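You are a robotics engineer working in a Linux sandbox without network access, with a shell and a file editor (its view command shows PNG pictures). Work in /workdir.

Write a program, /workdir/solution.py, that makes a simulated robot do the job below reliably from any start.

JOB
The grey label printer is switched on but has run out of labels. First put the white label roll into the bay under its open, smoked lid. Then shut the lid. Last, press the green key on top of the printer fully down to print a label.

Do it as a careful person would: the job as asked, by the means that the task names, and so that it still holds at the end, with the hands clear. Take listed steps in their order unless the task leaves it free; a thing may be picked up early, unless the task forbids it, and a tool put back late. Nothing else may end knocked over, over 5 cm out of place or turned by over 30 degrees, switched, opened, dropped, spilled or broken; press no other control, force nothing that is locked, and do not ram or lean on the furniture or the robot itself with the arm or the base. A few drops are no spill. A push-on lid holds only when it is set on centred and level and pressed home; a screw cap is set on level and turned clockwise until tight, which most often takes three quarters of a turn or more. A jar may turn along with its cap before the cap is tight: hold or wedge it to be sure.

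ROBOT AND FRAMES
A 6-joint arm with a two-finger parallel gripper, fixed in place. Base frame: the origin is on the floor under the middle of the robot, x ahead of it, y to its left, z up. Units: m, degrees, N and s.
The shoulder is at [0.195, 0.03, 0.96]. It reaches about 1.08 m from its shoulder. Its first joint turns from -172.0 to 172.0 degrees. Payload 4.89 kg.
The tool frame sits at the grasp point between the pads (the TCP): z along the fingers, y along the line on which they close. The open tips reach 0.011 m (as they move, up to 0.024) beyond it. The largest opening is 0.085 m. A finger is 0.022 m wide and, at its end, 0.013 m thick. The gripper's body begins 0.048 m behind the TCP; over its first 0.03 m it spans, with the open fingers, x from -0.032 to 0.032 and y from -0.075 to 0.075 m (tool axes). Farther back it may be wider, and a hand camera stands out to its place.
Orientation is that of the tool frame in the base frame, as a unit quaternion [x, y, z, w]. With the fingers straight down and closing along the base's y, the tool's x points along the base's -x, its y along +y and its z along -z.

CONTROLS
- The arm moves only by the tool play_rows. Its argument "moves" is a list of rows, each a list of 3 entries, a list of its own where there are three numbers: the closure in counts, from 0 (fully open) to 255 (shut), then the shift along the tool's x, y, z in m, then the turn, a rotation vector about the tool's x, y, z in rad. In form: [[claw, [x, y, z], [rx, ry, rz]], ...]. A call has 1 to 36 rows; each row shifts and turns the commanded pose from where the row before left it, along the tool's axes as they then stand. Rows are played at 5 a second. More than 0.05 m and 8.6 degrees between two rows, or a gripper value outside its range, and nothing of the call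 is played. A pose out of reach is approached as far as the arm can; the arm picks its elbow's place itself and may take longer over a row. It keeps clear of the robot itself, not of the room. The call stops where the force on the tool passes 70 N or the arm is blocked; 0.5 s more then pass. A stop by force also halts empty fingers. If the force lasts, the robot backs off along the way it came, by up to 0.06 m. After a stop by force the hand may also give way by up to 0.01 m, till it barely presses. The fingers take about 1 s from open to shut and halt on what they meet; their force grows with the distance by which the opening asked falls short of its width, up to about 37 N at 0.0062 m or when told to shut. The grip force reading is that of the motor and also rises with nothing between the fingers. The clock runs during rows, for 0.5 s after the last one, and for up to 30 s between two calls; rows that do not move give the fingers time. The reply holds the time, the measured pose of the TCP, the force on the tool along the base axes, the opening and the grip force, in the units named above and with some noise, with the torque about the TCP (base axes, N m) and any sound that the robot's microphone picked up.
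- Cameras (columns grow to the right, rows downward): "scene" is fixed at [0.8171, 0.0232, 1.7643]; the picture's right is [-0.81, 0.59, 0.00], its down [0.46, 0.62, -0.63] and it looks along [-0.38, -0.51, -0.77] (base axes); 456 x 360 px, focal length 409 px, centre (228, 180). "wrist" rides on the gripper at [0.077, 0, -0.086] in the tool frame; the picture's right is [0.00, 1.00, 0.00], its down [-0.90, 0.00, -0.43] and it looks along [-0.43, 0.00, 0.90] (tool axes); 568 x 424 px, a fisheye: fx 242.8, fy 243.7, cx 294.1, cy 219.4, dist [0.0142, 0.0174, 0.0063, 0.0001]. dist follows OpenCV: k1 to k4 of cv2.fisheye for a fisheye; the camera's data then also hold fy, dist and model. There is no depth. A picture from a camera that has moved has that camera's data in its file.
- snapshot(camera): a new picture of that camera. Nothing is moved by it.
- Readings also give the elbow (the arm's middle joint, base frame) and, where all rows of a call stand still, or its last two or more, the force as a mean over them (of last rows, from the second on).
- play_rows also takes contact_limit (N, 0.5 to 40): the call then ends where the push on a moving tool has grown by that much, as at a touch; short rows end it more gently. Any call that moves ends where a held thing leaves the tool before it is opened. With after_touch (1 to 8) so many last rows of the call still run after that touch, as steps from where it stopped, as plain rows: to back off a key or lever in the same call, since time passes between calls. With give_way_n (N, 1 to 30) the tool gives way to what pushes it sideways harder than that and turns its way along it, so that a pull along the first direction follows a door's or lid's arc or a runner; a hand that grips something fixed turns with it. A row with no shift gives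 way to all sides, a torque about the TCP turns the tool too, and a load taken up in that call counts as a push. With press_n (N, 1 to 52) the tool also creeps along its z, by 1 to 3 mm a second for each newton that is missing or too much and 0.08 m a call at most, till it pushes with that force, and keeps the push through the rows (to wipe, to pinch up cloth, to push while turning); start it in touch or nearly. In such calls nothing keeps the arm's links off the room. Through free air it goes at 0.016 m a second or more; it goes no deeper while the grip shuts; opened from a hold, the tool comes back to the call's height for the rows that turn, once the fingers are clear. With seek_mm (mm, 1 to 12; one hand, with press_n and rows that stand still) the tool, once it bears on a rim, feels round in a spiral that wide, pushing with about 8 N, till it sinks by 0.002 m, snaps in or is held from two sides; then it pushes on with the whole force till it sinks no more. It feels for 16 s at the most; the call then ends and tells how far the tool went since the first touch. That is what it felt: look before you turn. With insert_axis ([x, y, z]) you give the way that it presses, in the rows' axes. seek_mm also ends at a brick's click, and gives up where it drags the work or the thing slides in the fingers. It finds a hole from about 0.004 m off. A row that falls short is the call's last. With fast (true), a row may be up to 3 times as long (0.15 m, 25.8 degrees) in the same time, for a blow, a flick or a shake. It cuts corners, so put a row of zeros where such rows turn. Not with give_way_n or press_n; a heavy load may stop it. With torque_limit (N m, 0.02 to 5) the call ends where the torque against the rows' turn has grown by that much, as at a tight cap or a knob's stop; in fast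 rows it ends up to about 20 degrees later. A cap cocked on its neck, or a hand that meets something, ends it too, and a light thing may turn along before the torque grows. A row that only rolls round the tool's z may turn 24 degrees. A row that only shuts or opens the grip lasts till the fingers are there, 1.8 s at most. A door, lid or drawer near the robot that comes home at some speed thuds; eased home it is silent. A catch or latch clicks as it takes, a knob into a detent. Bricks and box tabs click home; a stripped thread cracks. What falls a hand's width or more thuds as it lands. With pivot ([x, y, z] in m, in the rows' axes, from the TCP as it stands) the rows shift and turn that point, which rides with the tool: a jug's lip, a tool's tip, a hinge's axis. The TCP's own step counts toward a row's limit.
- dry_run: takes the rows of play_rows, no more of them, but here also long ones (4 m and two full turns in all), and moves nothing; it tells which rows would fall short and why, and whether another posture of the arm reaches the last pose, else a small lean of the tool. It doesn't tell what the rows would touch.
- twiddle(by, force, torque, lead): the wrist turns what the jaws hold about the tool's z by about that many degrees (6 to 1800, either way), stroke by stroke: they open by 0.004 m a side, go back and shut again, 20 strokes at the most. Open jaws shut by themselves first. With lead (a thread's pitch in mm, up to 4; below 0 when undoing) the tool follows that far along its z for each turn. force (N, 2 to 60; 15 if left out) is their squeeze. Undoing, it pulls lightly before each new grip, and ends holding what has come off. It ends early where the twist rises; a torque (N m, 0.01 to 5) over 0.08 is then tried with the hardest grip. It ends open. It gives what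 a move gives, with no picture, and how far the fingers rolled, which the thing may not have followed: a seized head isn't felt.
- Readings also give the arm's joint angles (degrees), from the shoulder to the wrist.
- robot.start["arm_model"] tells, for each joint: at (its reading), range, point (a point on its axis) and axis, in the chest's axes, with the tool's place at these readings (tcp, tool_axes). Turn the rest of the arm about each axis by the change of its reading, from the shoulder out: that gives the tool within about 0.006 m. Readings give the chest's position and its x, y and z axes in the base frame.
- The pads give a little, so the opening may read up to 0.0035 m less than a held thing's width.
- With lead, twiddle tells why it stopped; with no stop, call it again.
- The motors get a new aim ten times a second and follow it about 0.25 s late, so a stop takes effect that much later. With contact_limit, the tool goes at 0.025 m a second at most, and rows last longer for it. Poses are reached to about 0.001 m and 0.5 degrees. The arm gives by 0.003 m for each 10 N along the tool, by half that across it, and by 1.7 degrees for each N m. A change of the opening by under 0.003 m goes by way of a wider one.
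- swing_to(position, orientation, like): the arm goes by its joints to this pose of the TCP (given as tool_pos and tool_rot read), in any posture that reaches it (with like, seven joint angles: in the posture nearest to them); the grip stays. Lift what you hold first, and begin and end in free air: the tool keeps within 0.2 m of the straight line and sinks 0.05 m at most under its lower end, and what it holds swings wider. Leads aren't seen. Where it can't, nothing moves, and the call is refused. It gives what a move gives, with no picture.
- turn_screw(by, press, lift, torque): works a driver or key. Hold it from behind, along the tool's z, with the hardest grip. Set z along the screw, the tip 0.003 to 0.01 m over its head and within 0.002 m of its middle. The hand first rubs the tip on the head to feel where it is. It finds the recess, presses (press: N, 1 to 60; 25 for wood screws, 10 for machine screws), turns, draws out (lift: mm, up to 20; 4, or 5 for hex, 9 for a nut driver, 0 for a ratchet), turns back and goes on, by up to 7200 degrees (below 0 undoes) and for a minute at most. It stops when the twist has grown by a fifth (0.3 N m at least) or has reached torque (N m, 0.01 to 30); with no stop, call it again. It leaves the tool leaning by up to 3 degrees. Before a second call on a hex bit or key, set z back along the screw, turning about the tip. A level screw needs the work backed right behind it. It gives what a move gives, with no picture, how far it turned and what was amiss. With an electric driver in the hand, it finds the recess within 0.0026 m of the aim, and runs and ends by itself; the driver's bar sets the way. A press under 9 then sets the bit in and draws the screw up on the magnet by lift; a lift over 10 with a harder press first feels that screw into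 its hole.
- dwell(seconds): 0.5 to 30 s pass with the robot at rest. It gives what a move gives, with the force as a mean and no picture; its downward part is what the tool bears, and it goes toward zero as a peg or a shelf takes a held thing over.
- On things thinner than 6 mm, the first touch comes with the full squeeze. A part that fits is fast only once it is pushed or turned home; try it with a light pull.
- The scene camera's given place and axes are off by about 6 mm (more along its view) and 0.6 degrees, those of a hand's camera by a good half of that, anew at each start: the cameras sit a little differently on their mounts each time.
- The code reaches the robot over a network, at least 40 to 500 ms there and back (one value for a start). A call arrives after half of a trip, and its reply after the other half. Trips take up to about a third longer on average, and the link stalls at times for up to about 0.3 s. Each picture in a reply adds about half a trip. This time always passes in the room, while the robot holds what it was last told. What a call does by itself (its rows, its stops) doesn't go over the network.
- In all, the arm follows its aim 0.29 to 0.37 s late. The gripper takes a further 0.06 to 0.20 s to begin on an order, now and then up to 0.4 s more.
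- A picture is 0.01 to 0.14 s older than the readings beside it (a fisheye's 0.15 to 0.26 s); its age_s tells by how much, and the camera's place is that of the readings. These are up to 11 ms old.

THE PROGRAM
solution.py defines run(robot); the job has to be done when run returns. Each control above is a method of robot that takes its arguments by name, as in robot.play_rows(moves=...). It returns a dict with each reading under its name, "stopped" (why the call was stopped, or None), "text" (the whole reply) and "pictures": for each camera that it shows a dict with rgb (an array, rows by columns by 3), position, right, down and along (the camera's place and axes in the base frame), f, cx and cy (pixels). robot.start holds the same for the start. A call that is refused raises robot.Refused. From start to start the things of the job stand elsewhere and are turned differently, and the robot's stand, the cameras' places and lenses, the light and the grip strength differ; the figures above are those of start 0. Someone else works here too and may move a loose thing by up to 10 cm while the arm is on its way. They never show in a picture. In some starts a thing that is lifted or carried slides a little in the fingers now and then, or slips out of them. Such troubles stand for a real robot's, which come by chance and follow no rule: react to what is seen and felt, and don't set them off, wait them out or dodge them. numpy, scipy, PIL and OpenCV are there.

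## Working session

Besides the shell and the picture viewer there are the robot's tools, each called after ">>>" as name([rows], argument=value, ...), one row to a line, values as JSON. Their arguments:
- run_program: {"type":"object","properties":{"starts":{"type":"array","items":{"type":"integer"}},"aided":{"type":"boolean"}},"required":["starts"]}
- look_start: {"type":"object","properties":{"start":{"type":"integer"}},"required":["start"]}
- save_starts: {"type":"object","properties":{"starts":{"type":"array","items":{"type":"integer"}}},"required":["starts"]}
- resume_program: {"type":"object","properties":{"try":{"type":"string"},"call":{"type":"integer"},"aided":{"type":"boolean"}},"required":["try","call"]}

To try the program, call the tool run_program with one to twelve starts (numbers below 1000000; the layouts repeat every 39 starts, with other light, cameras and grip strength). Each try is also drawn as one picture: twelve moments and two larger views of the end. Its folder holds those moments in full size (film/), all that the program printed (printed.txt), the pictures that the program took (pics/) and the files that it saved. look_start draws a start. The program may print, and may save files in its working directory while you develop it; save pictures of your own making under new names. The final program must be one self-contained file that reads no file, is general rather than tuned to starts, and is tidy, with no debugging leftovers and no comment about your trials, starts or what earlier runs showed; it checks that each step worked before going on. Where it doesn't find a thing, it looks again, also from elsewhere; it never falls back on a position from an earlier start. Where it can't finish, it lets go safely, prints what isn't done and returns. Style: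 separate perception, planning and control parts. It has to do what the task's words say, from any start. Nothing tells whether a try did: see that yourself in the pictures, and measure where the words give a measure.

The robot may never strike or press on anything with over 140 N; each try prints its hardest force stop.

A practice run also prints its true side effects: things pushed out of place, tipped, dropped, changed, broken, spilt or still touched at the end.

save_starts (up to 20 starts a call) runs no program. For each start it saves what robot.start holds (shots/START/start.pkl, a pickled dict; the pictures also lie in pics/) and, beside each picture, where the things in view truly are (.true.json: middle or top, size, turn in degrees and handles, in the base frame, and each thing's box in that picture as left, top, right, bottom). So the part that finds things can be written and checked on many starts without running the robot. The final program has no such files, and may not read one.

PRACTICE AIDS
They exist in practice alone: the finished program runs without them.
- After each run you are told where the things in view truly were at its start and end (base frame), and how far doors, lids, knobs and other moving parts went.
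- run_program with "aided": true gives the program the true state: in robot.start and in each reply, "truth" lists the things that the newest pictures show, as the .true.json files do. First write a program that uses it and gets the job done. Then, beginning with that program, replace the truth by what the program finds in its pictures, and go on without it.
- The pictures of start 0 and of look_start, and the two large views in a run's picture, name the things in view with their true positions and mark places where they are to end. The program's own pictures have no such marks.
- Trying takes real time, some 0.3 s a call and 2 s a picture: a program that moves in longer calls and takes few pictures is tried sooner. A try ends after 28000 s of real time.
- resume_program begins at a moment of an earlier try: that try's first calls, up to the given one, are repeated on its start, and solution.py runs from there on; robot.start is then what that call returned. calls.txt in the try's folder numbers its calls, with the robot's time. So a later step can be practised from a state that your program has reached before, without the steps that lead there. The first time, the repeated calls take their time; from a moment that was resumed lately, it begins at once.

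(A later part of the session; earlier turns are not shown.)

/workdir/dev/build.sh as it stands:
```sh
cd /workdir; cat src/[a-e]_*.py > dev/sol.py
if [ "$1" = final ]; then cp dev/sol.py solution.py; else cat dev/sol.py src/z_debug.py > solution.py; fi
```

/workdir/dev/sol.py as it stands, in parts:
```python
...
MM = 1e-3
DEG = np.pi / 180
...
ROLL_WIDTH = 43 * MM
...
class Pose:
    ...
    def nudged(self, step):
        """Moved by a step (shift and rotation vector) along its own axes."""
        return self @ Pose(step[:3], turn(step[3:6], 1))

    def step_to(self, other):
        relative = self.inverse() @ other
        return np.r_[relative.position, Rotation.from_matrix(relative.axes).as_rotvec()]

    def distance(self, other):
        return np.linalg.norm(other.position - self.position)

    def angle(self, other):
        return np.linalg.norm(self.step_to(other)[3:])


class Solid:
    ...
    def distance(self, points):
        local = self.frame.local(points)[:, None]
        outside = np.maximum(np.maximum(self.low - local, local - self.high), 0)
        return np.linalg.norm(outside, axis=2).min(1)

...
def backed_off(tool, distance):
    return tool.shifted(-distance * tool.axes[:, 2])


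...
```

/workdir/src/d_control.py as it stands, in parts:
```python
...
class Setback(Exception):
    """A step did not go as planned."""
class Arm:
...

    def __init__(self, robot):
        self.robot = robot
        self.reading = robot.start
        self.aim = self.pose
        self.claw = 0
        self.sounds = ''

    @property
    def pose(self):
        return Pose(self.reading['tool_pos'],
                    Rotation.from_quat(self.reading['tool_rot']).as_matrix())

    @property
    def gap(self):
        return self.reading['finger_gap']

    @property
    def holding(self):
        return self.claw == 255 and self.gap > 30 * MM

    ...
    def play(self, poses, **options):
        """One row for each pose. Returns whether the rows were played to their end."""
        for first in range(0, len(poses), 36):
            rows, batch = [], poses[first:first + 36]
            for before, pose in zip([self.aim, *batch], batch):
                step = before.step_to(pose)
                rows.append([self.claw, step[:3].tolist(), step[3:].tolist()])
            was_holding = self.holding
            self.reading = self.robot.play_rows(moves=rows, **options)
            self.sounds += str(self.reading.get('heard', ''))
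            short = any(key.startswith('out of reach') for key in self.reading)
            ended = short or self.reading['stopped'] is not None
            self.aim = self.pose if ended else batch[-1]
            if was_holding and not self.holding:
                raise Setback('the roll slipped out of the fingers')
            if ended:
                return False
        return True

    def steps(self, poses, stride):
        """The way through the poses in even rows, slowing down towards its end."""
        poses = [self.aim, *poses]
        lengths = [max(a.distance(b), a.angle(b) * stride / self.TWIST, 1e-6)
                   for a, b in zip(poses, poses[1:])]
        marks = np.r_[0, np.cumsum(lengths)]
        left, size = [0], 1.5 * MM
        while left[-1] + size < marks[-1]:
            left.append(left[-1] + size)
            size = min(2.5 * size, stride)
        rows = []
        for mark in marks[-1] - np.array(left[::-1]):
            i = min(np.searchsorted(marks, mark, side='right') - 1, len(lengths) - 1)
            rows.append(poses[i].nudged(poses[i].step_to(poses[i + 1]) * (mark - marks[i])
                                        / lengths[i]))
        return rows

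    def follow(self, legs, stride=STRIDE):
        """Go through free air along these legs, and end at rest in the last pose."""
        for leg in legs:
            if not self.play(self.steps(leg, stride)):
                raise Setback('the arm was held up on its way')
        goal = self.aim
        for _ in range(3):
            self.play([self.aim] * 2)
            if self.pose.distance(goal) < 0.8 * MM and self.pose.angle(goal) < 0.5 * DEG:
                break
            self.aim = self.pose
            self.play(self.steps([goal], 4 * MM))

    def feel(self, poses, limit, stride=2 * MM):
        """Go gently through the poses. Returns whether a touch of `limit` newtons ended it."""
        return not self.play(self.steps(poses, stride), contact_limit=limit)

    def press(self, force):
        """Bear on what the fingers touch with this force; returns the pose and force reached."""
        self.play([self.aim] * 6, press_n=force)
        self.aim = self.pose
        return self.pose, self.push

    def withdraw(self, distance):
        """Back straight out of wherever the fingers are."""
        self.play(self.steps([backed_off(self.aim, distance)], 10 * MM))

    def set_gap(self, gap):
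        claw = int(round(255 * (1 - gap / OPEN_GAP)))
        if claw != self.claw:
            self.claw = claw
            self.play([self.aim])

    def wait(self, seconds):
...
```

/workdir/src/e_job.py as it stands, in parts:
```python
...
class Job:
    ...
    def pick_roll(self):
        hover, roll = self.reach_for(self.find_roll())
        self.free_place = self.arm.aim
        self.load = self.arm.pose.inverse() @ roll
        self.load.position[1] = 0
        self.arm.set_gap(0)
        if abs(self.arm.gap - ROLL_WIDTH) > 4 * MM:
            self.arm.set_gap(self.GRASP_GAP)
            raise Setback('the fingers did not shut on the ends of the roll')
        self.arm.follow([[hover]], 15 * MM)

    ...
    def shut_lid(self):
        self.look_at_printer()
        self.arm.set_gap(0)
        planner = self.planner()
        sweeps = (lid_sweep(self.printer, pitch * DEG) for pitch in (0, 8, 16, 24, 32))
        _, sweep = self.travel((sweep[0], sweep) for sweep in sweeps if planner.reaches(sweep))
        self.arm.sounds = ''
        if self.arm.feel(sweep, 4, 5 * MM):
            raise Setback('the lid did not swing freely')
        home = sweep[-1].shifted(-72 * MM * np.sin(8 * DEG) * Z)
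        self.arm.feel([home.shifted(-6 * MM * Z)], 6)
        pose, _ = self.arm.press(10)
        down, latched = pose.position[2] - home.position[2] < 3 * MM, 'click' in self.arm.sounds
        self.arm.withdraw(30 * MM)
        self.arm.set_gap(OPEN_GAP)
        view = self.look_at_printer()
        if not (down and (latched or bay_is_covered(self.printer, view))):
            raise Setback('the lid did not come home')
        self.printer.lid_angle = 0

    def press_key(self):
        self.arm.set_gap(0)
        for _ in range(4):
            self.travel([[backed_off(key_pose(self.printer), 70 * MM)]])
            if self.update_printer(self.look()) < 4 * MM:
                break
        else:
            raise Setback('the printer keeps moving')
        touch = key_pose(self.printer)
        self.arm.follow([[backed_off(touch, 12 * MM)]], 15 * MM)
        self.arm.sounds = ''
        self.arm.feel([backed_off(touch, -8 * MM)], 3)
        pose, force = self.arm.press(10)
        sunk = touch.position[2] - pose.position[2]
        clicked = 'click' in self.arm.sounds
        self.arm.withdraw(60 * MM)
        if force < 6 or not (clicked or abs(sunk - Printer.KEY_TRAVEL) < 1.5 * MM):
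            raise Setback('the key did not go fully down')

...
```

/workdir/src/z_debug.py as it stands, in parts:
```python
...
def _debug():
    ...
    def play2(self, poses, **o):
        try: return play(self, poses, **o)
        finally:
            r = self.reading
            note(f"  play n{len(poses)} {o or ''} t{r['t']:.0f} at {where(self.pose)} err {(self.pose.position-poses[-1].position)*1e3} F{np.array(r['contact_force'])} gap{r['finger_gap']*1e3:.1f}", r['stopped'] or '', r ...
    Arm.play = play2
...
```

```bash
cd /workdir; cut -c1-230 runs/011_start3/trace.txt
```

```text
== measure_printer
fit_printer -> fit 1.00 n125 [ 444.2 -523.6  920. ] mount [0. 0. 0.] [0. 0. 0.] (0.0s)
fit_printer -> fit 0.56 n129 [ 506.6 -523.1  920. ] mount [0. 0. 0.] [0. 0. 0.] (0.0s)
fit_printer -> fit 0.40 n116 [  402.5 -1031.3   920. ] mount [0. 0. 0.] [0. 0. 0.] (0.0s)
search_printer -> printer [ 444.2 -523.6  920. ] -45.2 (4.7s)
route to [ -0.1  32.3 306.2] h0 l0: [ -0.1  32.3 380.2] h0 l5 (0.2s)
  play n16  t9 at [ -1.2  31.5 380.4] h0 l5 err [0.2 1.3 0.2] F[-0.2  0.   0. ] gap85.1   
  play n5  t10 at [ -0.3  32.  306.4] h0 l0 err [-0.1  0.4  0.2] F[0.  0.6 0.6] gap85.1   
  play n2  t12 at [ -0.3  32.  306.5] h0 l0 err [-0.1  0.3  0.3] F[ 0.7  0.1 -0.4] gap85.1   
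fit_printer -> fit 1.00 n227 [ 445.3 -519.9  920. ] mount [0. 0. 0.] [0. 0. 0.] (0.1s)
route to [-88.4  -0.2 229.8] h90 l15: [-88.4  -0.2 308.6] h90 l15 (0.1s)
  play n15  t16 at [-89.1   0.4 309.8] h90 l15 err [1.  0.1 1.2] F[0.4 0.5 0.3] gap85.1   
  play n6  t18 at [-89.8   0.1 230.5] h90 l15 err [1.2 0.8 0.7] F[ 0.2  0.9 -0.6] gap85.1   
  play n2  t19 at [-89.8   0.  230.5] h90 l15 err [1.2 0.9 0.7] F[0.1 0.7 0.1] gap85.1   
  play n2  t20 at [-87.8  -0.1 229.1] h90 l15 err [-0.3 -0.5 -0.7] F[0.6 0.5 0. ] gap85.1   
  play n2  t21 at [-87.8  -0.1 229.1] h90 l15 err [-0.3 -0.5 -0.7] F[-0.1  0.6 -0.3] gap85.1   
  play n1  t22 at [-87.8  -0.1 229.1] h90 l15 err [-0.3 -0.5 -0.7] F[ 0.1 -0.9  0.1] gap85.1   
  play n2  t23 at [-87.8  -0.1 229.1] h90 l15 err [-0.3 -0.5 -0.7] F[-0.3  0.3  0.8] gap85.1   
  play n1  t24 at [-88.6  -0.1 230.3] h90 l15 err [0.3 0.1 0.5] F[0.8 0.7 0.9] gap85.1   
fit_printer -> fit 1.00 n220 [ 449.4 -524.1  920. ] mount [0. 0. 0.] [0. 0. 0.] (0.1s)
route to [ -0.2 -18.6 231.1] h0 l20:  (0.1s)
  play n16  t28 at [ -0.1 -19.  231.4] h-0 l20 err [-0.4  0.3  0.3] F[-1.   0.  -0.1] gap85.1   
  play n2  t29 at [ -0.2 -19.  231.4] h-0 l20 err [-0.3  0.3  0.3] F[ 0.2  0.  -0.8] gap85.1   
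fit_printer -> fit 1.00 n192 [ 444.7 -519.9  920. ] mount [0. 0. 0.] [0. 0. 0.] (0.1s)
route to [ 88.4   0.2 229.8] h-90 l15:  (0.1s)
  play n16  t33 at [ 88.6  -1.9 231.2] h-90 l15 err [-1.6  1.4  0.7] F[ 0.1 -0.6 -0.1] gap85.1   
  play n2  t34 at [ 88.5  -1.9 231.1] h-90 l15 err [-1.5  1.4  0.6] F[0.9 0.3 0.5] gap85.1   
  play n2  t35 at [ 88.9   0.3 230.1] h-90 l15 err [-0.3 -0.4 -0.4] F[-1.3  0.2  0.2] gap85.1   
  play n2  t36 at [ 88.9   0.  230. ] h-90 l15 err [-0.4 -0.2 -0.5] F[-0.1 -1.   0. ] gap85.1   
fit_printer -> fit 1.00 n219 [ 449.3 -515.5  920. ] mount [0. 0. 0.] [0. 0. 0.] (0.1s)
route to [ -0.2  44.7 212. ] h0 l0: [ -0.2  44.7 228. ] h-0 l0 (0.2s)
  play n15  t40 at [  1.2  44.9 228. ] h-0 l0 err [-0.8 -1.1 -0. ] F[0.7 0.9 0.6] gap85.1   
  play n4  t42 at [ -0.3  45.9 212.3] h-0 l0 err [ 0.9 -0.8  0.3] F[ 0.5  0.  -0.7] gap85.1   
  play n2  t43 at [ -0.2  45.9 212.4] h-0 l0 err [ 0.8 -0.8  0.4] F[-0.8 -0.4  0.2] gap85.1   
  play n1  t44 at [ -0.3  44.9 212.6] h0 l0 err [ 0.2 -0.1  0.6] F[0.5 0.5 0.8] gap85.1   
  play n2  t45 at [ -0.3  45.  212.4] h0 l0 err [ 0.3 -0.1  0.4] F[-0.7  0.1 -0.2] gap85.1   
fit_printer -> fit 1.00 n225 [ 444.8 -520.   920. ] mount [0. 0. 0.] [0. 0. 0.] (0.1s)
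calibrate -> fit 1.00 n1062 [ 449.4 -520.   920.1] mount [4.3 3.2 2.8] [ 0.2 -0.2 -0. ] (0.5s)
== load_roll
route to [ -0.2  44.7 212. ] h0 l0:  (0.1s)
  play n2  t47 at [ -0.1  44.8 212.2] h0 l0 err [ 0.  -0.1  0.2] F[-0.7 -0.7  0.1] gap85.1   
  play n2  t48 at [ -0.2  44.8 212.3] h0 l0 err [ 0.  -0.   0.3] F[-0.4 -0.4  0.2] gap85.1   
fit_printer -> fit 0.98 n225 [ 449.4 -519.9  920.1] mount [0. 0. 0.] [0. 0. 0.] (0.1s)
roll_in_bay -> False (1.2s)
== find_roll
    likeness 1.00 n84 pose [ 460.1 -367.7  946. ] yaw 14.6
search_roll -> [[1.00, pose [ 460.1 -367.7  946. ] yaw 14.6], [0.39, pose [ 378.1 -886.5  945.9] yaw 145.2], [0.38, pose [ 289.1 -822.3  946. ] yaw 126.4], [-0.33, pose [ 575.4 -832.5  941.6] yaw 0.0 UP]] (2.6s)
    likeness 0.85 n82 pose [ 463.9 -365.2  946.1] yaw 14.5
    likeness 0.67 n55 pose [ 416.4 -450.5  946.2] yaw 134.6
    likeness 0.45 n82 pose [ 278.8 -826.1  946.4] yaw 133.8
search_roll -> [[0.85, pose [ 463.9 -365.2  946.1] yaw 14.5], [0.67, pose [ 416.4 -450.5  946.2] yaw 134.6], [0.45, pose [ 278.8 -826.1  946.4] yaw 133.8], [0.43, pose [ 994.6 -336.7  941.4] yaw 0.0 UP]] (3.0s)
    likeness 0.91 n78 pose [ 464.2 -365.4  946.1] yaw 14.5
    likeness 0.63 n84 pose [ 659.4 -849.7  946.1] yaw 48.0
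    likeness 0.62 n46 pose [ 423.4 -449.6  945.9] yaw 45.4
search_roll -> [[0.91, pose [ 464.2 -365.4  946.1] yaw 14.5], [0.63, pose [ 659.4 -849.7  946.1] yaw 48.0], [0.62, pose [ 423.4 -449.6  945.9] yaw 45.4], [0.24, pose [ 500.7 -910.7  946.5] yaw 148.6]] (2.7s)
route to [-115.3  -64.3  251. ] h0 l0: [ -0.2  44.9 251. ] h-0 l0 (0.1s)
  play n5  t59 at [ -0.6  44.5 251.5] h0 l0 err [0.  0.6 0.5] F[ 0.5 -0.5  0.9] gap85.1   
  play n8  t62 at [-115.4  -65.   250. ] h0 l0 err [-0.4  0.6 -1. ] F[-0.6  0.2  0.2] gap85.1   
  play n2  t63 at [-115.2  -64.9  249.9] h0 l0 err [-0.4  0.4 -1.1] F[0.1 0.6 0.5] gap85.1   
  play n1  t64 at [-115.5  -65.   250.7] h0 l0 err [-0.3  0.7 -0.3] F[-0.4  0.  -0.8] gap85.1   
  play n2  t64 at [-115.5  -64.9  250.7] h0 l0 err [-0.2  0.6 -0.3] F[-0.2  0.4  0.3] gap85.1   
    likeness 1.00 n82 pose [ 464.  -365.3  946.2] yaw 14.7
track_roll -> pose [ 464.  -365.3  946.2] yaw 14.7 (0.1s)
== reach_for
  play n1  t66 at [-115.7  -64.7  250.6] h0 l0 err [-0.   0.6 -0.4] F[-1.4 -0.2  0.9] gap64.3   
route to [-119.6  -98.9  128.1] h-30 l0: [-119.6  -98.9  251. ] h-30 l0 (0.1s)
  play n7  t68 at [-118.9  -99.3  251.4] h-30 l0 err [-0.7 -0.3  0.4] F[-0.4 -0.2  0. ] gap64.3   
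  play n7  t70 at [-119.8  -99.4  128.1] h-30 l0 err [-0.2  0.4  0. ] F[-0.2  0.4 -0.7] gap64.3   
  play n2  t71 at [-119.8  -99.5  128.1] h-30 l0 err [-0.2  0.5  0. ] F[-0.1  0.7 -0.3] gap64.3   
    likeness 1.00 n80 pose [ 464.1 -365.1  946.4] yaw 14.7
track_roll -> pose [ 464.1 -365.1  946.4] yaw 14.7 (0.1s)
  play n20 {'contact_limit': 3} t76 at [-120.4  -98.1   53.1] h-30 l0 err [ 1.1 -0.3 -0.2] F[-0.2  0.3 -0.1] gap64.3   
  play n2  t77 at [-120.3  -98.    53.1] h-30 l0 err [ 1.1 -0.4 -0.2] F[-0.6 -1.2  0.7] gap64.3   
  play n1  t78 at [-119.1  -99.2   53.3] h-31 l0 err [-0.6 -0.4 -0. ] F[ 0.1 -0.5  0.4] gap64.3   
  play n2  t79 at [-119.1  -99.1   53.2] h-31 l0 err [-0.6 -0.5 -0.1] F[-0.7  1.4 -0.2] gap64.3   
  play n1  t80 at [-119.8  -98.5   53.7] h-30 l0 err [ 0.4 -0.4  0.4] F[ 0.4 -0.3  0.2] gap64.3   
  play n2  t81 at [-119.8  -98.5   53.7] h-30 l1 err [ 0.4 -0.4  0.4] F[ 0.  -0.7  0.4] gap64.3   
  play n1  t82 at [-118.6  -99.1   53.6] h-31 l0 err [-0.9 -0.8  0.3] F[ 0.6  0.5 -0.6] gap64.3   
    likeness 1.00 n78 pose [ 464.2 -365.4  946.5] yaw 14.5
track_roll -> pose [ 464.2 -365.4  946.5] yaw 14.5 (0.1s)
  play n1  t84 at [-119.6  -99.3   53.7] h-31 l0 err [-0.3  0.   0.4] F[-0.7  0.3  0.8] gap43.1   
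  play n8  t86 at [-119.7 -100.7  129.3] h-31 l0 err [-1.2  1.3  1.2] F[-0.1 -0.6 -0.7] gap43.1   
  play n2  t88 at [-119.8 -100.8  129.1] h-31 l0 err [-1.2  1.4  1. ] F[-0.9 -0.7 -1. ] gap43.1   
  play n2  t89 at [-119.7  -98.9  128. ] h-30 l0 err [ 0.1  0.  -0.1] F[0.  0.1 0.2] gap43.1   
  play n2  t90 at [-119.6  -99.   128.1] h-30 l0 err [-0.  0.  0.] F[ 0.1 -0.5  0.2] gap43.1   
== put_roll_into_bay
route to [ -0.   47.3 165. ] h0 l0: [-119.6  -98.9  165. ] h-30 l0 (0.1s)
  play n4  t91 at [-119.6  -98.1  164.3] h-30 l0 err [ 0.6 -0.6 -0.7] F[ 0.2  0.4 -1.8] gap43.1   
  play n11  t94 at [ -0.9  49.  164.3] h0 l0 err [ 1.8 -0.5 -0.7] F[ 0.6  0.2 -0.5] gap43.1   
  play n2  t95 at [ -1.   49.  164.4] h0 l0 err [ 1.9 -0.4 -0.6] F[ 0.7 -0.2  0.1] gap43.1   
  play n2  t96 at [ -0.   47.  165.1] h-0 l0 err [-0.2  0.3  0.1] F[-0.7  0.8 -0.7] gap43.1   
  play n2  t97 at [ -0.  47. 165.] h-0 l0 err [-0.2  0.3  0. ] F[-0.3  0.  -1. ] gap43.1   
held_roll -> pose [ 482.3 -552.9 1057.7] yaw 45.4 (0.1s)
fit_printer -> fit 1.00 n208 [ 449.5 -520.   920.1] mount [0. 0. 0.] [0. 0. 0.] (0.1s)
  play n1  t99 at [  0.   46.7 165. ] h-0 l0 err [-0.5  0.4  0. ] F[ 0.1  0.3 -0.5] gap43.1   
  play n2  t100 at [  0.   46.7 165. ] h-0 l0 err [-0.5  0.4  0. ] F[ 0.3 -0.8 -0.1] gap43.1   
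  play n28 {'contact_limit': 3} t106 at [-0.5 47.  83.4] h-0 l0 err [ 0.1  0.6 -1.6] F[ 0.3  0.5 -0.1] gap43.1   
  play n1  t107 at [-0.5 47.  84.4] h-0 l0 err [ 0.1  0.6 -0.6] F[-0.2  0.1  0.9] gap45.5   
  play n10  t110 at [ -0.7  46.6 164.3] h-0 l0 err [-0.1  1.  -0.7] F[ 0.6 -0.5 -0.8] gap45.5   
  play n2  t111 at [ -0.6  46.5 164.5] h-0 l0 err [-0.2  1.  -0.5] F[-0.5 -0.8  0.6] gap45.5   
  play n1  t112 at [  0.4  46.5 165.7] h-0 l0 err [-0.9  0.3  0.7] F[-0.4 -0.4 -0.1] gap45.5   
  play n2  t113 at [  0.4  46.5 165.6] h-0 l0 err [-0.9  0.3  0.6] F[-1.5  1.   0.2] gap45.5   
  play n1  t114 at [ -0.6  47.7 164.4] h-0 l0 err [ 0.6  0.2 -0.6] F[-0.8  0.4 -0.4] gap45.5   
  play n2  t115 at [ -0.5  47.6 164.5] h-0 l0 err [ 0.5  0.2 -0.5] F[-0.1  0.1  0.9] gap45.5   
  play n1  t116 at [ -0.5  47.7 164.5] h-0 l0 err [ 0.5  0.1 -0.5] F[ 0.3 -0.3 -0.1] gap85.3   
route to [ -0.2  44.7 212. ] h0 l0: [  0.   47.4 212. ] h0 l0 (0.1s)
  play n5  t118 at [  0.6  48.3 211.6] h-0 l0 err [ 0.2 -1.1 -0.4] F[-0.8  0.1 -0.1] gap85.3   
  play n2  t119 at [  0.7  45.4 212.7] h-0 l0 err [-0.1 -1.1  0.7] F[ 0.1 -0.4  0.3] gap85.3   
  play n2  t120 at [  0.6  45.5 212.6] h-0 l0 err [-0.  -1.1  0.6] F[-0.3 -0.1  0.6] gap85.3   
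  play n1  t121 at [ -0.5  45.4 211.6] h0 l0 err [ 0.7 -0.3 -0.4] F[-0.1  0.8  0.1] gap85.3   
  play n2  t122 at [ -0.5  45.5 211.6] h0 l0 err [ 0.8 -0.3 -0.4] F[0.5 0.3 0.2] gap85.3   
  play n1  t123 at [ -0.7  44.2 211.6] h-0 l0 err [-0.   0.7 -0.4] F[ 0.  -0.2 -0.4] gap85.3   
  play n2  t124 at [ -0.7  44.3 211.5] h-0 l0 err [ 0.1  0.6 -0.5] F[ 0.2  0.2 -0.3] gap85.3   
fit_printer -> fit 1.00 n225 [ 449.6 -519.9  920.1] mount [0. 0. 0.] [0. 0. 0.] (0.1s)
roll_in_bay -> True (1.2s)
== shut_lid
route to [ -0.2  44.7 212. ] h0 l0:  (0.0s)
  play n2  t127 at [ -0.5  44.3 211.5] h-0 l0 err [ 0.1  0.6 -0.5] F[-0.1 -0.6  0.5] gap85.3   
fit_printer -> fit 1.00 n225 [ 449.6 -519.9  920.1] mount [0. 0. 0.] [0. 0. 0.] (0.1s)
  play n1  t129 at [ -0.5  44.3 211.5] h-0 l0 err [ 0.1  0.6 -0.5] F[-0.2  0.2 -1.2] gap0.0   
!! shut_lid the roll slipped out of the fingers
== get_clear
  play n3  t130 at [ -0.5  43.2 221.4] h-0 l0 err [-0.7  1.4 -0.6] F[ 0.8 -0.5  0.1] gap0.0   
== shut_lid
route to [ -0.2  43.1 224. ] h0 l0: [ -0.   44.7 224. ] h-0 l0 (0.1s)
  play n2  t134 at [ -0.4  44.8 223.6] h-0 l0 err [ 0.3  0.2 -0.4] F[-0.3  0.  -0.1] gap0.0   
  play n2  t135 at [ -0.1  43.6 223.7] h-0 l0 err [ 0.3 -0.3 -0.3] F[-1.5  0.3 -0.4] gap0.0   
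  play n2  t136 at [ -0.2  43.6 223.6] h-0 l0 err [ 0.4 -0.3 -0.4] F[-0.2 -0.2 -0.1] gap0.0   
fit_printer -> fit 1.00 n225 [ 449.5 -520.1  920.1] mount [0. 0. 0.] [0. 0. 0.] (0.1s)
route to [ -0.  153.4 176.2] h0 l0: [ -0.  153.4 225. ] h0 l5 (0.1s)
  play n6  t139 at [  0.5 153.1 224.5] h-0 l5 err [-0.6 -0.1 -0.5] F[ 0.4 -0.5 -0.2] gap0.0   
  play n5  t140 at [  0.4 153.2 175.5] h-0 l0 err [-0.5 -0.1 -0.7] F[ 0.  -0.7  0. ] gap0.0   
  play n2  t141 at [  0.5 153.3 175.6] h-0 l0 err [-0.5 -0.2 -0.6] F[ 0.3 -0.3 -0.2] gap0.0   
  play n30 {'contact_limit': 4} t148 at [  0.1  40.3 120.4] h-0 l0 err [-0.1 -0.1  0.4] F[-0.6 -0.5 -0.1] gap0.0   
  play n9 {'contact_limit': 6} t150 at [ -0.8  40.3 109.6] h-0 l0 err [0.6 0.6 5.6] F[-0.5 -0.7  1.9] gap0.0 stopped in row 9: the force on the tool changed by as much as was asked; the commanded pose now lies on the row's line, a
  play n6 {'press_n': 10} t152 at [ -0.9  40.2 109.5] h-0 l0 err [ 0.   0.1 -0.1] F[-0.6  0.7 10.7] gap0.0   
  play n5  t154 at [ -0.9  39.9 134.1] h-0 l0 err [-0.1  0.2 -5.4] F[-0.1  0.7  0. ] gap0.0   
  play n1  t156 at [ -0.9  39.9 134. ] h-0 l0 err [-0.1  0.2 -5.5] F[ 0.5 -0.4  0.4] gap85.4   
route to [ -0.2  44.7 212. ] h0 l0: [ -0.9  40.2 212.1] h-0 l0 (0.1s)
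  play n5  t158 at [ -0.1  40.4 206.4] h-0 l0 err [-0.3 -0.7 -5.6] F[ 0.  -0.1 -0.8] gap85.4   
  play n2  t159 at [  0.4  45.  206.4] h-0 l0 err [-0.2 -0.6 -5.6] F[ 0.   0.8 -0.5] gap85.4   
  play n2  t160 at [  0.4  44.9 206.6] h-0 l0 err [-0.3 -0.5 -5.4] F[ 0.4 -0.5 -1. ] gap85.4   
  play n3  t161 at [  0.1  44.9 212.1] h0 l0 err [-0.1 -0.3  0.1] F[ 0.7  0.3 -0.1] gap85.4   
  play n2  t162 at [  0.1  44.9 212. ] h0 l0 err [-0.1 -0.3  0. ] F[ 0.6 -0.2 -0.3] gap85.4   
fit_printer -> fit 0.88 n223 [ 449.7 -519.9  920.1] mount [0. 0. 0.] [0. 0. 0.] (0.1s)
== press_key
  play n1  t164 at [  0.3  44.9 212. ] h0 l0 err [-0.1 -0.3  0. ] F[-0.2  0.5  0.4] gap0.0   
!! press_key the roll slipped out of the fingers
== get_clear
  play n3  t166 at [  0.3  44.8 221.7] h0 l0 err [-0.2 -0.2 -0.3] F[ 0.1 -0.3  0.3] gap0.0   
== press_key
route to [ 28. -25. 177.] h0 l0: [ 28. -25. 222.] h0 l0 (0.1s)
  play n5  t170 at [ 29.  -24.7 222.7] h0 l0 err [-0.5 -1.   0.7] F[ 0.8 -0.1 -1. ] gap0.0   
  play n5  t172 at [ 28.6 -25.1 178.2] h0 l0 err [-0.5 -0.4  1.2] F[-0.5  0.3  0.1] gap0.0   
  play n2  t173 at [ 28.8 -25.2 177.2] h0 l0 err [-0.7 -0.4  0.2] F[-0.1  0.2  0.5] gap0.0   
  play n1  t174 at [ 27.6 -25.2 177.4] h0 l0 err [0.1 0.4 0.4] F[-0.8  0.2  0.4] gap0.0   
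  play n2  t175 at [ 27.7 -25.3 177.4] h0 l0 err [-0.   0.4  0.4] F[-0.1  0.3 -0.2] gap0.0   
fit_printer -> fit 1.00 n117 [ 449.5 -520.   920.1] mount [0. 0. 0.] [0. 0. 0.] (0.1s)
  play n6  t177 at [ 27.9 -24.  119.3] h0 l0 err [ 0.7 -0.6  0.3] F[-0.2 -0.2 -0.6] gap0.0   
  play n2  t178 at [ 27.9 -24.  119.4] h0 l0 err [ 0.7 -0.6  0.4] F[-0.2  0.4  0.3] gap0.0   
  play n1  t179 at [ 27.8 -25.  118.2] h-0 l0 err [ 0.1  0.2 -0.8] F[-0.1 -0.3 -0.5] gap0.0   
  play n2  t180 at [ 27.8 -25.  118.3] h-0 l0 err [ 0.1  0.2 -0.7] F[-0.6 -0.3 -0.1] gap0.0   
  play n11 {'contact_limit': 3} t183 at [ 27.6 -26.1 105.5] h-0 l0 err [-0.5  1.1  6.5] F[ 0.3 -0.3  2.1] gap0.0 stopped in row 10: the force on the tool changed by as much as was asked; the commanded pose now lies on the row's li
  play n6 {'press_n': 10} t184 at [ 27.9 -25.9 104.7] h-0 l0 err [-0.1 -0.3 -0.8] F[0.  0.3 9.3] gap0.0   
  play n8  t187 at [ 26.9 -26.4 160.9] h-0 l0 err [ 0.5  1.  -3.8] F[-0.9  0.1 -0.2] gap0.0   
== finish
  play n1  t189 at [ 26.9 -26.4 160.8] h-0 l0 err [ 0.5  1.  -3.9] F[-0.9  0.2 -0.3] gap85.0   
```

View /workdir/runs/011_start3/film.png

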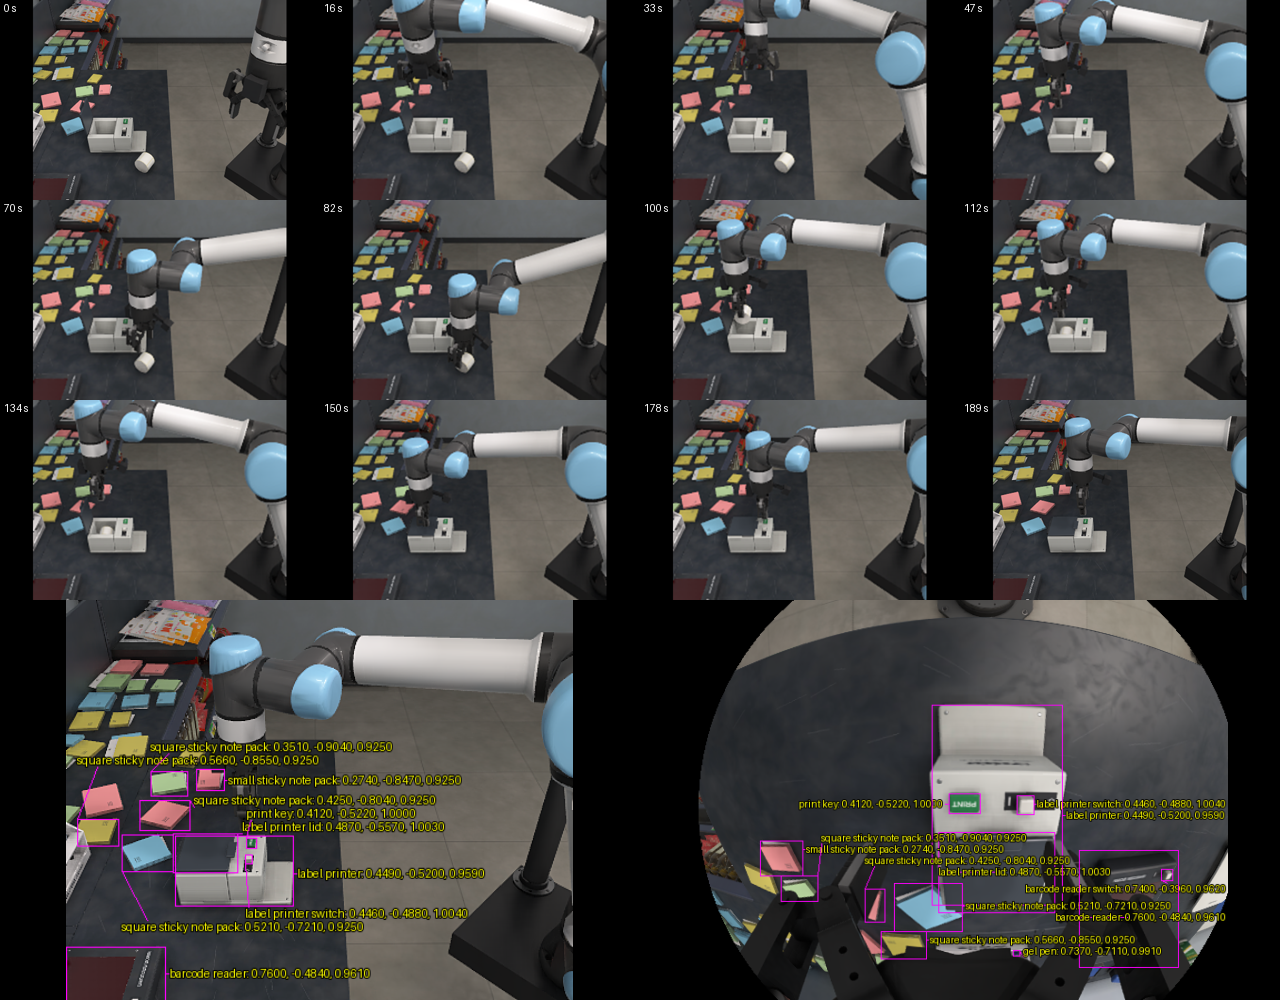

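```bash
cd /workdir; python - <<'E'
s=open('src/d_control.py').read()
s=s.replace("""        self.claw = 0
        self.sounds = ''
""","""        self.claw = 0
        self.holding = False
        self.sounds = ''
""")
s=s.replace('''    @property
    def holding(self):
        return self.claw == 255 and self.gap > 30 * MM

''','')
s=s.replace("""            was_holding = self.holding
""","")
s=s.replace("""            if was_holding and not self.holding:
                raise Setback('the roll slipped out of the fingers')
""","""            if self.holding and (self.gap < 30 * MM or 'left the tool' in self.reading['text']):
                self.holding = False
                raise Setback('the roll slipped out of the fingers')
""")
a=s.index('    def steps('); b=s.index('    def feel(')
s=s[:a]+'''    def steps(self, poses, stride):
        """The way along the poses in even rows that shorten towards its end."""
        lengths = [max(a.distance(b), a.angle(b) * stride / self.TWIST, 1e-6)
                   for a, b in zip(poses, poses[1:])]
        marks = np.r_[0, np.cumsum(lengths)]
        left, size = [0], 1.5 * MM
        while left[-1] + size < marks[-1]:
            left.append(left[-1] + size)
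            size = min(2.5 * size, stride)
        rows = []
        for mark in marks[-1] - np.array(left[::-1]):
            i = min(np.searchsorted(marks, mark, side='right') - 1, len(lengths) - 1)
            share = (mark - marks[i]) / lengths[i]
            rows.append(poses[i].nudged(poses[i].step_to(poses[i + 1]) * share))
        return rows

    def follow(self, legs, stride=STRIDE):
        """Go through free air along these legs, and come to rest in the last pose."""
        rows = [self.aim]
        for leg in legs:
            rows += self.steps([rows[-1], *leg], stride)
        goal = rows[-1]
        for _ in range(3):
            if not self.play(rows[1:] + [goal] * 2):
                raise Setback('the arm was held up on its way')
            if self.pose.distance(goal) < 1.5 * MM and self.pose.angle(goal) < DEG:
                return
            self.aim = self.pose
            rows = [self.aim, *self.steps([self.aim, goal], 4 * MM)]
        self.aim = self.pose

'''+s[b:]
s=s.replace("self.steps(poses, stride), contact_limit","self.steps([self.aim, *poses], stride), contact_limit")
s=s.replace('''        self.play(self.steps([backed_off(self.aim, distance)], 10 * MM))
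''','''        self.play(self.steps([self.aim, backed_off(self.aim, distance)], 10 * MM))
        self.aim = self.pose
''')
s=s.replace('''            self.claw = claw
            self.play([self.aim])
''','''            self.claw, self.holding = claw, False
            self.play([self.aim])

    def grip(self, width):
        """Shut the fingers; returns whether they met something of this width."""
        self.set_gap(0)
        self.holding = abs(self.gap - width) < 4 * MM
        return self.holding
''')
s=s.replace('''        """Bear on what the fingers touch with this force; returns the pose and force reached."""
        self.play([self.aim] * 6, press_n=force)
        self.aim = self.pose
        return self.pose, self.push
''','''        """Bear on what the fingers touch with this force."""
        self.play([self.aim] * 6, press_n=force)
        self.aim = self.pose
''')
open('src/d_control.py','w').write(s)
s=open('src/e_job.py').read()
s=s.replace("""        self.arm.set_gap(0)
        if abs(self.arm.gap - ROLL_WIDTH) > 4 * MM:
""","""        if not self.arm.grip(ROLL_WIDTH):
""")
s=s.replace("""        pose, _ = self.arm.press(10)
        down, latched = pose.position[2] - home.position[2] < 3 * MM, 'click' in self.arm.sounds
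""","""        if 'click' not in self.arm.sounds:
            self.arm.press(12)
        down = self.arm.pose.position[2] - home.position[2] < 3 * MM
        latched = 'click' in self.arm.sounds
""")
s=s.replace("""        pose, force = self.arm.press(10)
        sunk = touch.position[2] - pose.position[2]
""","""        self.arm.press(10)
        force, sunk = self.arm.push, touch.position[2] - self.arm.pose.position[2]
""")
open('src/e_job.py','w').write(s)
s=open('src/z_debug.py').read()
s=s.replace("r['stopped'] or ''","(r['stopped'] or '')[:60]")
open('src/z_debug.py','w').write(s)
E
sh dev/build.sh; grep -rh "left the tool" runs/*/printed.txt | cut -c1-600 | head -3
```

```text
go t 33.2 loc [-83.6 137.2  91.8] err [ -34.4    9.2 -178.2] [ 0.18 -0.59 -9.92] F [-0.7, 0.7, 1.9] None M [-0.07, -0.09, 0.03] gap 0.0001 31.7 stopped in row 3: the held thing left the tool; the commanded pose is now the measured one [('stopped in row 3', 'the held thing left the tool; the commanded pose is now the measured one')]
```

>>> run_program(starts=[0,7,19,29,34,38])

```text
start 0: the program ran to its end; ended at 146 s after 56 calls; force stops 0; side effects: none; picture: runs/012_start0/film.png
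truly, at the start (base frame, m): label roll middle [0.772, -0.34, 0.945], turned -163.0 degrees; label printer lid middle [0.559, -0.629, 1.048], turned to 95.0 degrees (shut 0.0, open 105.0); print key middle [0.447, -0.557, 1.0], slid to -0.0 (shut 0.0, open 0.002); label printer switch middle [0.481, -0.523, 1.004], slid to 0.012 (shut 0.0, open 0.012); label printer middle [0.484, -0.555, 0.959], turned -135.0 degrees
truly, at the end (base frame, m): label printer lid middle [0.522, -0.593, 1.003], turned to -0.0 degrees (shut 0.0, open 105.0); print key middle [0.447, -0.557, 1.0], slid to -0.0 (shut 0.0, open 0.002); label printer switch middle [0.481, -0.523, 1.004], slid to 0.012 (shut 0.0, open 0.012); label printer middle [0.484, -0.555, 0.959], turned -135.0 degrees; square sticky note pack middle [0.556, -0.756, 0.925], turned -102.0 degrees; square sticky note pack middle [0.461, -0.839, 0.925], turned -156.0 degrees; pen cap middle [0.713, -0.806, 1.049], turned 6.0 degrees; pen cap middle [0.673, -0.845, 1.049], turned 100.0 degrees; pen cap middle [0.733, -0.786, 1.049], turned -41.0 degrees; barcode reader switch middle [0.775, -0.431, 0.962], slid to 0.0 (shut 0.0, open 0.012); gel pen middle [0.713, -0.806, 0.991], turned 6.0 degrees; pen cap middle [0.772, -0.747, 1.049], turned -135.0 degrees; gel pen middle [0.733, -0.786, 0.991], turned -41.0 degrees; gel pen middle [0.673, -0.846, 0.991], turned 100.0 degrees; barcode reader middle [0.796, -0.52, 0.961], turned -135.0 degrees; small sticky note pack middle [0.309, -0.882, 0.925], turned -130.0 degrees
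truly, parts that move: label printer lid turns from 0 (shut) to 105 (open) degrees: 95 at the start, -0 to 95.1 on the way, -0 at the end; print key slides from 0 (shut) to 2 (open) mm: -0 at the start, -0 to 2 on the way, -0 at the end; label printer switch slides from 0 (shut) to 12 (open) mm: 12 at the start, 12 to 12 on the way, 12 at the end; barcode reader switch slides from 0 (shut) to 12 (open) mm: 0 at the start, 0 to 0 on the way, 0 at the end; kitchen scale tare button slides from 0 (shut) to 2 (open) mm: -0 at the start, -0 to -0 on the way, -0 at the end
Done.

start 7: the program ran to its end; ended at 140 s after 58 calls; force stops 0; side effects: none; picture: runs/012_start7/film.png
truly, at the start (base frame, m): label roll middle [0.319, -0.366, 0.945], turned -30.0 degrees; roll bay top [0.449, -0.52, 0.932], turned -135.0 degrees; label printer lid middle [0.488, -0.559, 1.048], turned to 95.0 degrees (shut 0.0, open 105.0); print key middle [0.376, -0.486, 1.0], slid to -0.0 (shut 0.0, open 0.002); label printer switch middle [0.41, -0.452, 1.004], slid to 0.012 (shut 0.0, open 0.012); label printer middle [0.414, -0.484, 0.959], turned -135.0 degrees
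truly, at the end (base frame, m): label printer lid middle [0.451, -0.522, 1.003], turned to -0.0 degrees (shut 0.0, open 105.0); print key middle [0.376, -0.486, 1.0], slid to -0.0 (shut 0.0, open 0.002); label printer switch middle [0.41, -0.453, 1.004], slid to 0.012 (shut 0.0, open 0.012); label printer middle [0.414, -0.484, 0.959], turned -135.0 degrees; square sticky note pack middle [0.485, -0.685, 0.925], turned -102.0 degrees; square sticky note pack middle [0.39, -0.768, 0.925], turned -156.0 degrees; barcode reader switch middle [0.704, -0.36, 0.962], slid to 0.0 (shut 0.0, open 0.012); gel pen middle [0.642, -0.735, 0.991], turned 6.0 degrees; gel pen middle [0.662, -0.715, 0.991], turned -41.0 degrees; gel pen middle [0.603, -0.775, 0.991], turned 100.0 degrees; small sticky note pack middle [0.239, -0.811, 0.925], turned -130.0 degrees; barcode reader middle [0.725, -0.449, 0.961], turned -135.0 degrees; gel pen middle [0.702, -0.676, 0.991], turned -135.0 degrees; square sticky note pack middle [0.53, -0.82, 0.925], turned -131.0 degrees; gel pen middle [0.645, -0.778, 0.991], turned -25.0 degrees; square sticky note pack middle [0.316, -0.868, 0.925], turned -118.0 degrees
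truly, parts that move: label printer lid turns from 0 (shut) to 105 (open) degrees: 95 at the start, -0 to 95.1 on the way, -0 at the end; print key slides from 0 (shut) to 2 (open) mm: -0 at the start, -0 to 2 on the way, -0 at the end; label printer switch slides from 0 (shut) to 12 (open) mm: 12 at the start, 12 to 12 on the way, 12 at the end; barcode reader switch slides from 0 (shut) to 12 (open) mm: 0 at the start, 0 to 0 on the way, 0 at the end
Done.

start 19: the program ran to its end; ended at 403 s after 119 calls; force stops 0; side effects: none; picture: runs/012_start19/film.png
truly, at the start (base frame, m): label roll middle [0.604, -0.602, 0.945], turned -13.0 degrees; label printer lid middle [0.488, -0.629, 1.048], turned to 95.0 degrees (shut 0.0, open 105.0); print key middle [0.376, -0.557, 1.0], slid to -0.0 (shut 0.0, open 0.002)
truly, at the end (base frame, m): label roll middle [0.508, -0.646, 0.946], turned 108.0 degrees; roll bay top [0.449, -0.59, 0.932], turned -135.0 degrees; label printer lid middle [0.488, -0.629, 1.048], turned to 95.0 degrees (shut 0.0, open 105.0); print key middle [0.376, -0.557, 1.0], slid to -0.0 (shut 0.0, open 0.002); label printer switch middle [0.41, -0.523, 1.004], slid to 0.012 (shut 0.0, open 0.012); pen cap middle [0.662, -0.786, 1.049], turned -41.0 degrees; pen cap middle [0.643, -0.806, 1.049], turned 6.0 degrees; label printer middle [0.414, -0.555, 0.959], turned -135.0 degrees; pen cap middle [0.701, -0.747, 1.049], turned -135.0 degrees; pen cap middle [0.603, -0.845, 1.049], turned 100.0 degrees; pen cap middle [0.684, -0.809, 1.049], turned -119.0 degrees; pen cap middle [0.704, -0.789, 1.049], turned -166.0 degrees; pen cap middle [0.665, -0.829, 1.049], turned -72.0 degrees; pen cap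 middle [0.724, -0.769, 1.049], turned 147.0 degrees; pen cap middle [0.645, -0.849, 1.049], turned -25.0 degrees; square sticky note pack middle [0.485, -0.756, 0.925], turned -102.0 degrees
truly, parts that move: label printer lid turns from 0 (shut) to 105 (open) degrees: 95 at the start, 95 to 95 on the way, 95 at the end; print key slides from 0 (shut) to 2 (open) mm: -0 at the start, -0 to -0 on the way, -0 at the end; label printer switch slides from 0 (shut) to 12 (open) mm: 12 at the start, 12 to 12 on the way, 12 at the end; barcode reader switch slides from 0 (shut) to 12 (open) mm: 0 at the start, 0 to 0 on the way, 0 at the end
Setback: the roll was not where it was expected.
Setback: the roll was not where it was expected.
Setback: the roll was not where it was expected.
Setback: the roll was not where it was expected.
Setback: the roll was not where it was expected.
Setback: the roll was not where it was expected.
Setback: the roll was not where it was expected.
Setback: there is no clear way for the hand.
Not done: put the roll into the bay; shut the lid; press the print key.

start 29: the program ran to its end; ended at 331 s after 92 calls; force stops 0; side effects: none; picture: runs/012_start29/film.png
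truly, at the start (base frame, m): label roll middle [0.672, -0.599, 0.945], turned 73.0 degrees; roll bay top [0.52, -0.59, 0.932], turned -135.0 degrees; label printer lid middle [0.559, -0.629, 1.048], turned to 95.0 degrees (shut 0.0, open 105.0); print key middle [0.447, -0.557, 1.0], slid to -0.0 (shut 0.0, open 0.002)
truly, at the end (base frame, m): label roll middle [0.631, -0.67, 0.946], turned 51.0 degrees; roll bay top [0.52, -0.59, 0.932], turned -135.0 degrees; label printer lid middle [0.559, -0.629, 1.048], turned to 95.0 degrees (shut 0.0, open 105.0); print key middle [0.447, -0.557, 1.0], slid to -0.0 (shut 0.0, open 0.002); pen cap middle [0.772, -0.747, 1.049], turned -135.0 degrees; pen cap middle [0.733, -0.786, 1.049], turned -41.0 degrees; label printer switch middle [0.481, -0.523, 1.004], slid to 0.012 (shut 0.0, open 0.012); pen cap middle [0.713, -0.806, 1.049], turned 6.0 degrees; pen cap middle [0.673, -0.845, 1.049], turned 100.0 degrees; label printer middle [0.484, -0.555, 0.959], turned -135.0 degrees; pen cap middle [0.775, -0.789, 1.049], turned -166.0 degrees; pen cap middle [0.795, -0.769, 1.049], turned 147.0 degrees; pen cap middle [0.755, -0.809, 1.049], turned -119.0 degrees; pen cap middle [0.736, -0.829, 1.049], turned -72.0 degrees; pen cap middle [0.716, -0.849, 1.049], turned -25.0 degrees; gel pen middle [0.733, -0.786, 0.991], turned -41.0 degrees
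truly, parts that move: label printer lid turns from 0 (shut) to 105 (open) degrees: 95 at the start, 95 to 95 on the way, 95 at the end; print key slides from 0 (shut) to 2 (open) mm: -0 at the start, -0 to -0 on the way, -0 at the end; label printer switch slides from 0 (shut) to 12 (open) mm: 12 at the start, 12 to 12 on the way, 12 at the end; barcode reader switch slides from 0 (shut) to 12 (open) mm: 0 at the start, 0 to 0 on the way, 0 at the end
Setback: there is no clear way for the hand.
Setback: there is no clear way for the hand.
Setback: there is no clear way for the hand.
Setback: there is no clear way for the hand.
Setback: there is no clear way for the hand.
Setback: there is no clear way for the hand.
Setback: there is no clear way for the hand.
Setback: there is no clear way for the hand.
Not done: put the roll into the bay; shut the lid; press the print key.

start 34: the program ran to its end; ended at 256 s after 94 calls; force stops 0; side effects: none; picture: runs/012_start34/film.png
truly, at the start (base frame, m): label roll middle [0.404, -0.388, 0.945], turned 95.0 degrees; roll bay top [0.414, -0.555, 0.932], turned -135.0 degrees; label printer lid middle [0.453, -0.594, 1.048], turned to 95.0 degrees (shut 0.0, open 105.0); print key middle [0.341, -0.522, 1.0], slid to -0.0 (shut 0.0, open 0.002); label printer switch middle [0.375, -0.488, 1.004], slid to 0.012 (shut 0.0, open 0.012); barcode reader switch middle [0.669, -0.396, 0.962], slid to 0.0 (shut 0.0, open 0.012)
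truly, at the end (base frame, m): label printer lid middle [0.416, -0.557, 1.003], turned to -0.0 degrees (shut 0.0, open 105.0); print key middle [0.341, -0.522, 1.0], slid to -0.0 (shut 0.0, open 0.002); label printer switch middle [0.375, -0.488, 1.004], slid to 0.012 (shut 0.0, open 0.012); label printer middle [0.378, -0.52, 0.959], turned -135.0 degrees; square sticky note pack middle [0.45, -0.721, 0.925], turned -102.0 degrees; square sticky note pack middle [0.355, -0.804, 0.925], turned -156.0 degrees; barcode reader switch middle [0.669, -0.396, 0.962], slid to 0.0 (shut 0.0, open 0.012); gel pen middle [0.607, -0.771, 0.991], turned 6.0 degrees; gel pen middle [0.627, -0.751, 0.991], turned -41.0 degrees; gel pen middle [0.567, -0.81, 0.991], turned 100.0 degrees; barcode reader middle [0.689, -0.484, 0.961], turned -135.0 degrees; small sticky note pack middle [0.203, -0.847, 0.925], turned -130.0 degrees; gel pen middle [0.666, -0.711, 0.991], turned -135.0 degrees; square sticky note pack middle [0.495, -0.856, 0.925], turned -131.0 degrees; gel pen middle [0.61, -0.813, 0.991], turned -25.0 degrees; square sticky note pack middle [0.28, -0.904, 0.925], turned -118.0 degrees
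truly, parts that move: label printer lid turns from 0 (shut) to 105 (open) degrees: 95 at the start, -0 to 95 on the way, -0 at the end; print key slides from 0 (shut) to 2 (open) mm: -0 at the start, -0 to 2 on the way, -0 at the end; label printer switch slides from 0 (shut) to 12 (open) mm: 12 at the start, 12 to 12 on the way, 12 at the end; barcode reader switch slides from 0 (shut) to 12 (open) mm: 0 at the start, 0 to 0 on the way, 0 at the end; kitchen scale tare button slides from 0 (shut) to 2 (open) mm: -0 at the start, -0 to -0 on the way, -0 at the end
Setback: the roll was not where it was expected.
Setback: the roll slipped out of the fingers.
Done.

start 38: the program ran to its end; ended at 22 s after 9 calls; force stops 0; side effects: none; picture: runs/012_start38/film.png
truly, at the start (base frame, m): label roll middle [0.685, -0.578, 0.945], turned 162.0 degrees; roll bay top [0.52, -0.59, 0.932], turned -135.0 degrees; label printer lid middle [0.559, -0.629, 1.048], turned to 95.0 degrees (shut 0.0, open 105.0); print key middle [0.447, -0.557, 1.0], slid to -0.0 (shut 0.0, open 0.002)
truly, at the end (base frame, m): label roll middle [0.685, -0.578, 0.945], turned 162.0 degrees; roll bay top [0.52, -0.59, 0.932], turned -135.0 degrees; label printer lid middle [0.559, -0.629, 1.048], turned to 95.0 degrees (shut 0.0, open 105.0); print key middle [0.447, -0.557, 1.0], slid to -0.0 (shut 0.0, open 0.002)
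truly, parts that move: label printer lid turns from 0 (shut) to 105 (open) degrees: 95 at the start, 95 to 95 on the way, 95 at the end; print key slides from 0 (shut) to 2 (open) mm: -0 at the start, -0 to -0 on the way, -0 at the end
Setback: the arm was held up on its way.
Setback: the arm was held up on its way.
Setback: the arm was held up on its way.
Not done: find the printer; put the roll into the bay; shut the lid; press the print key.
```

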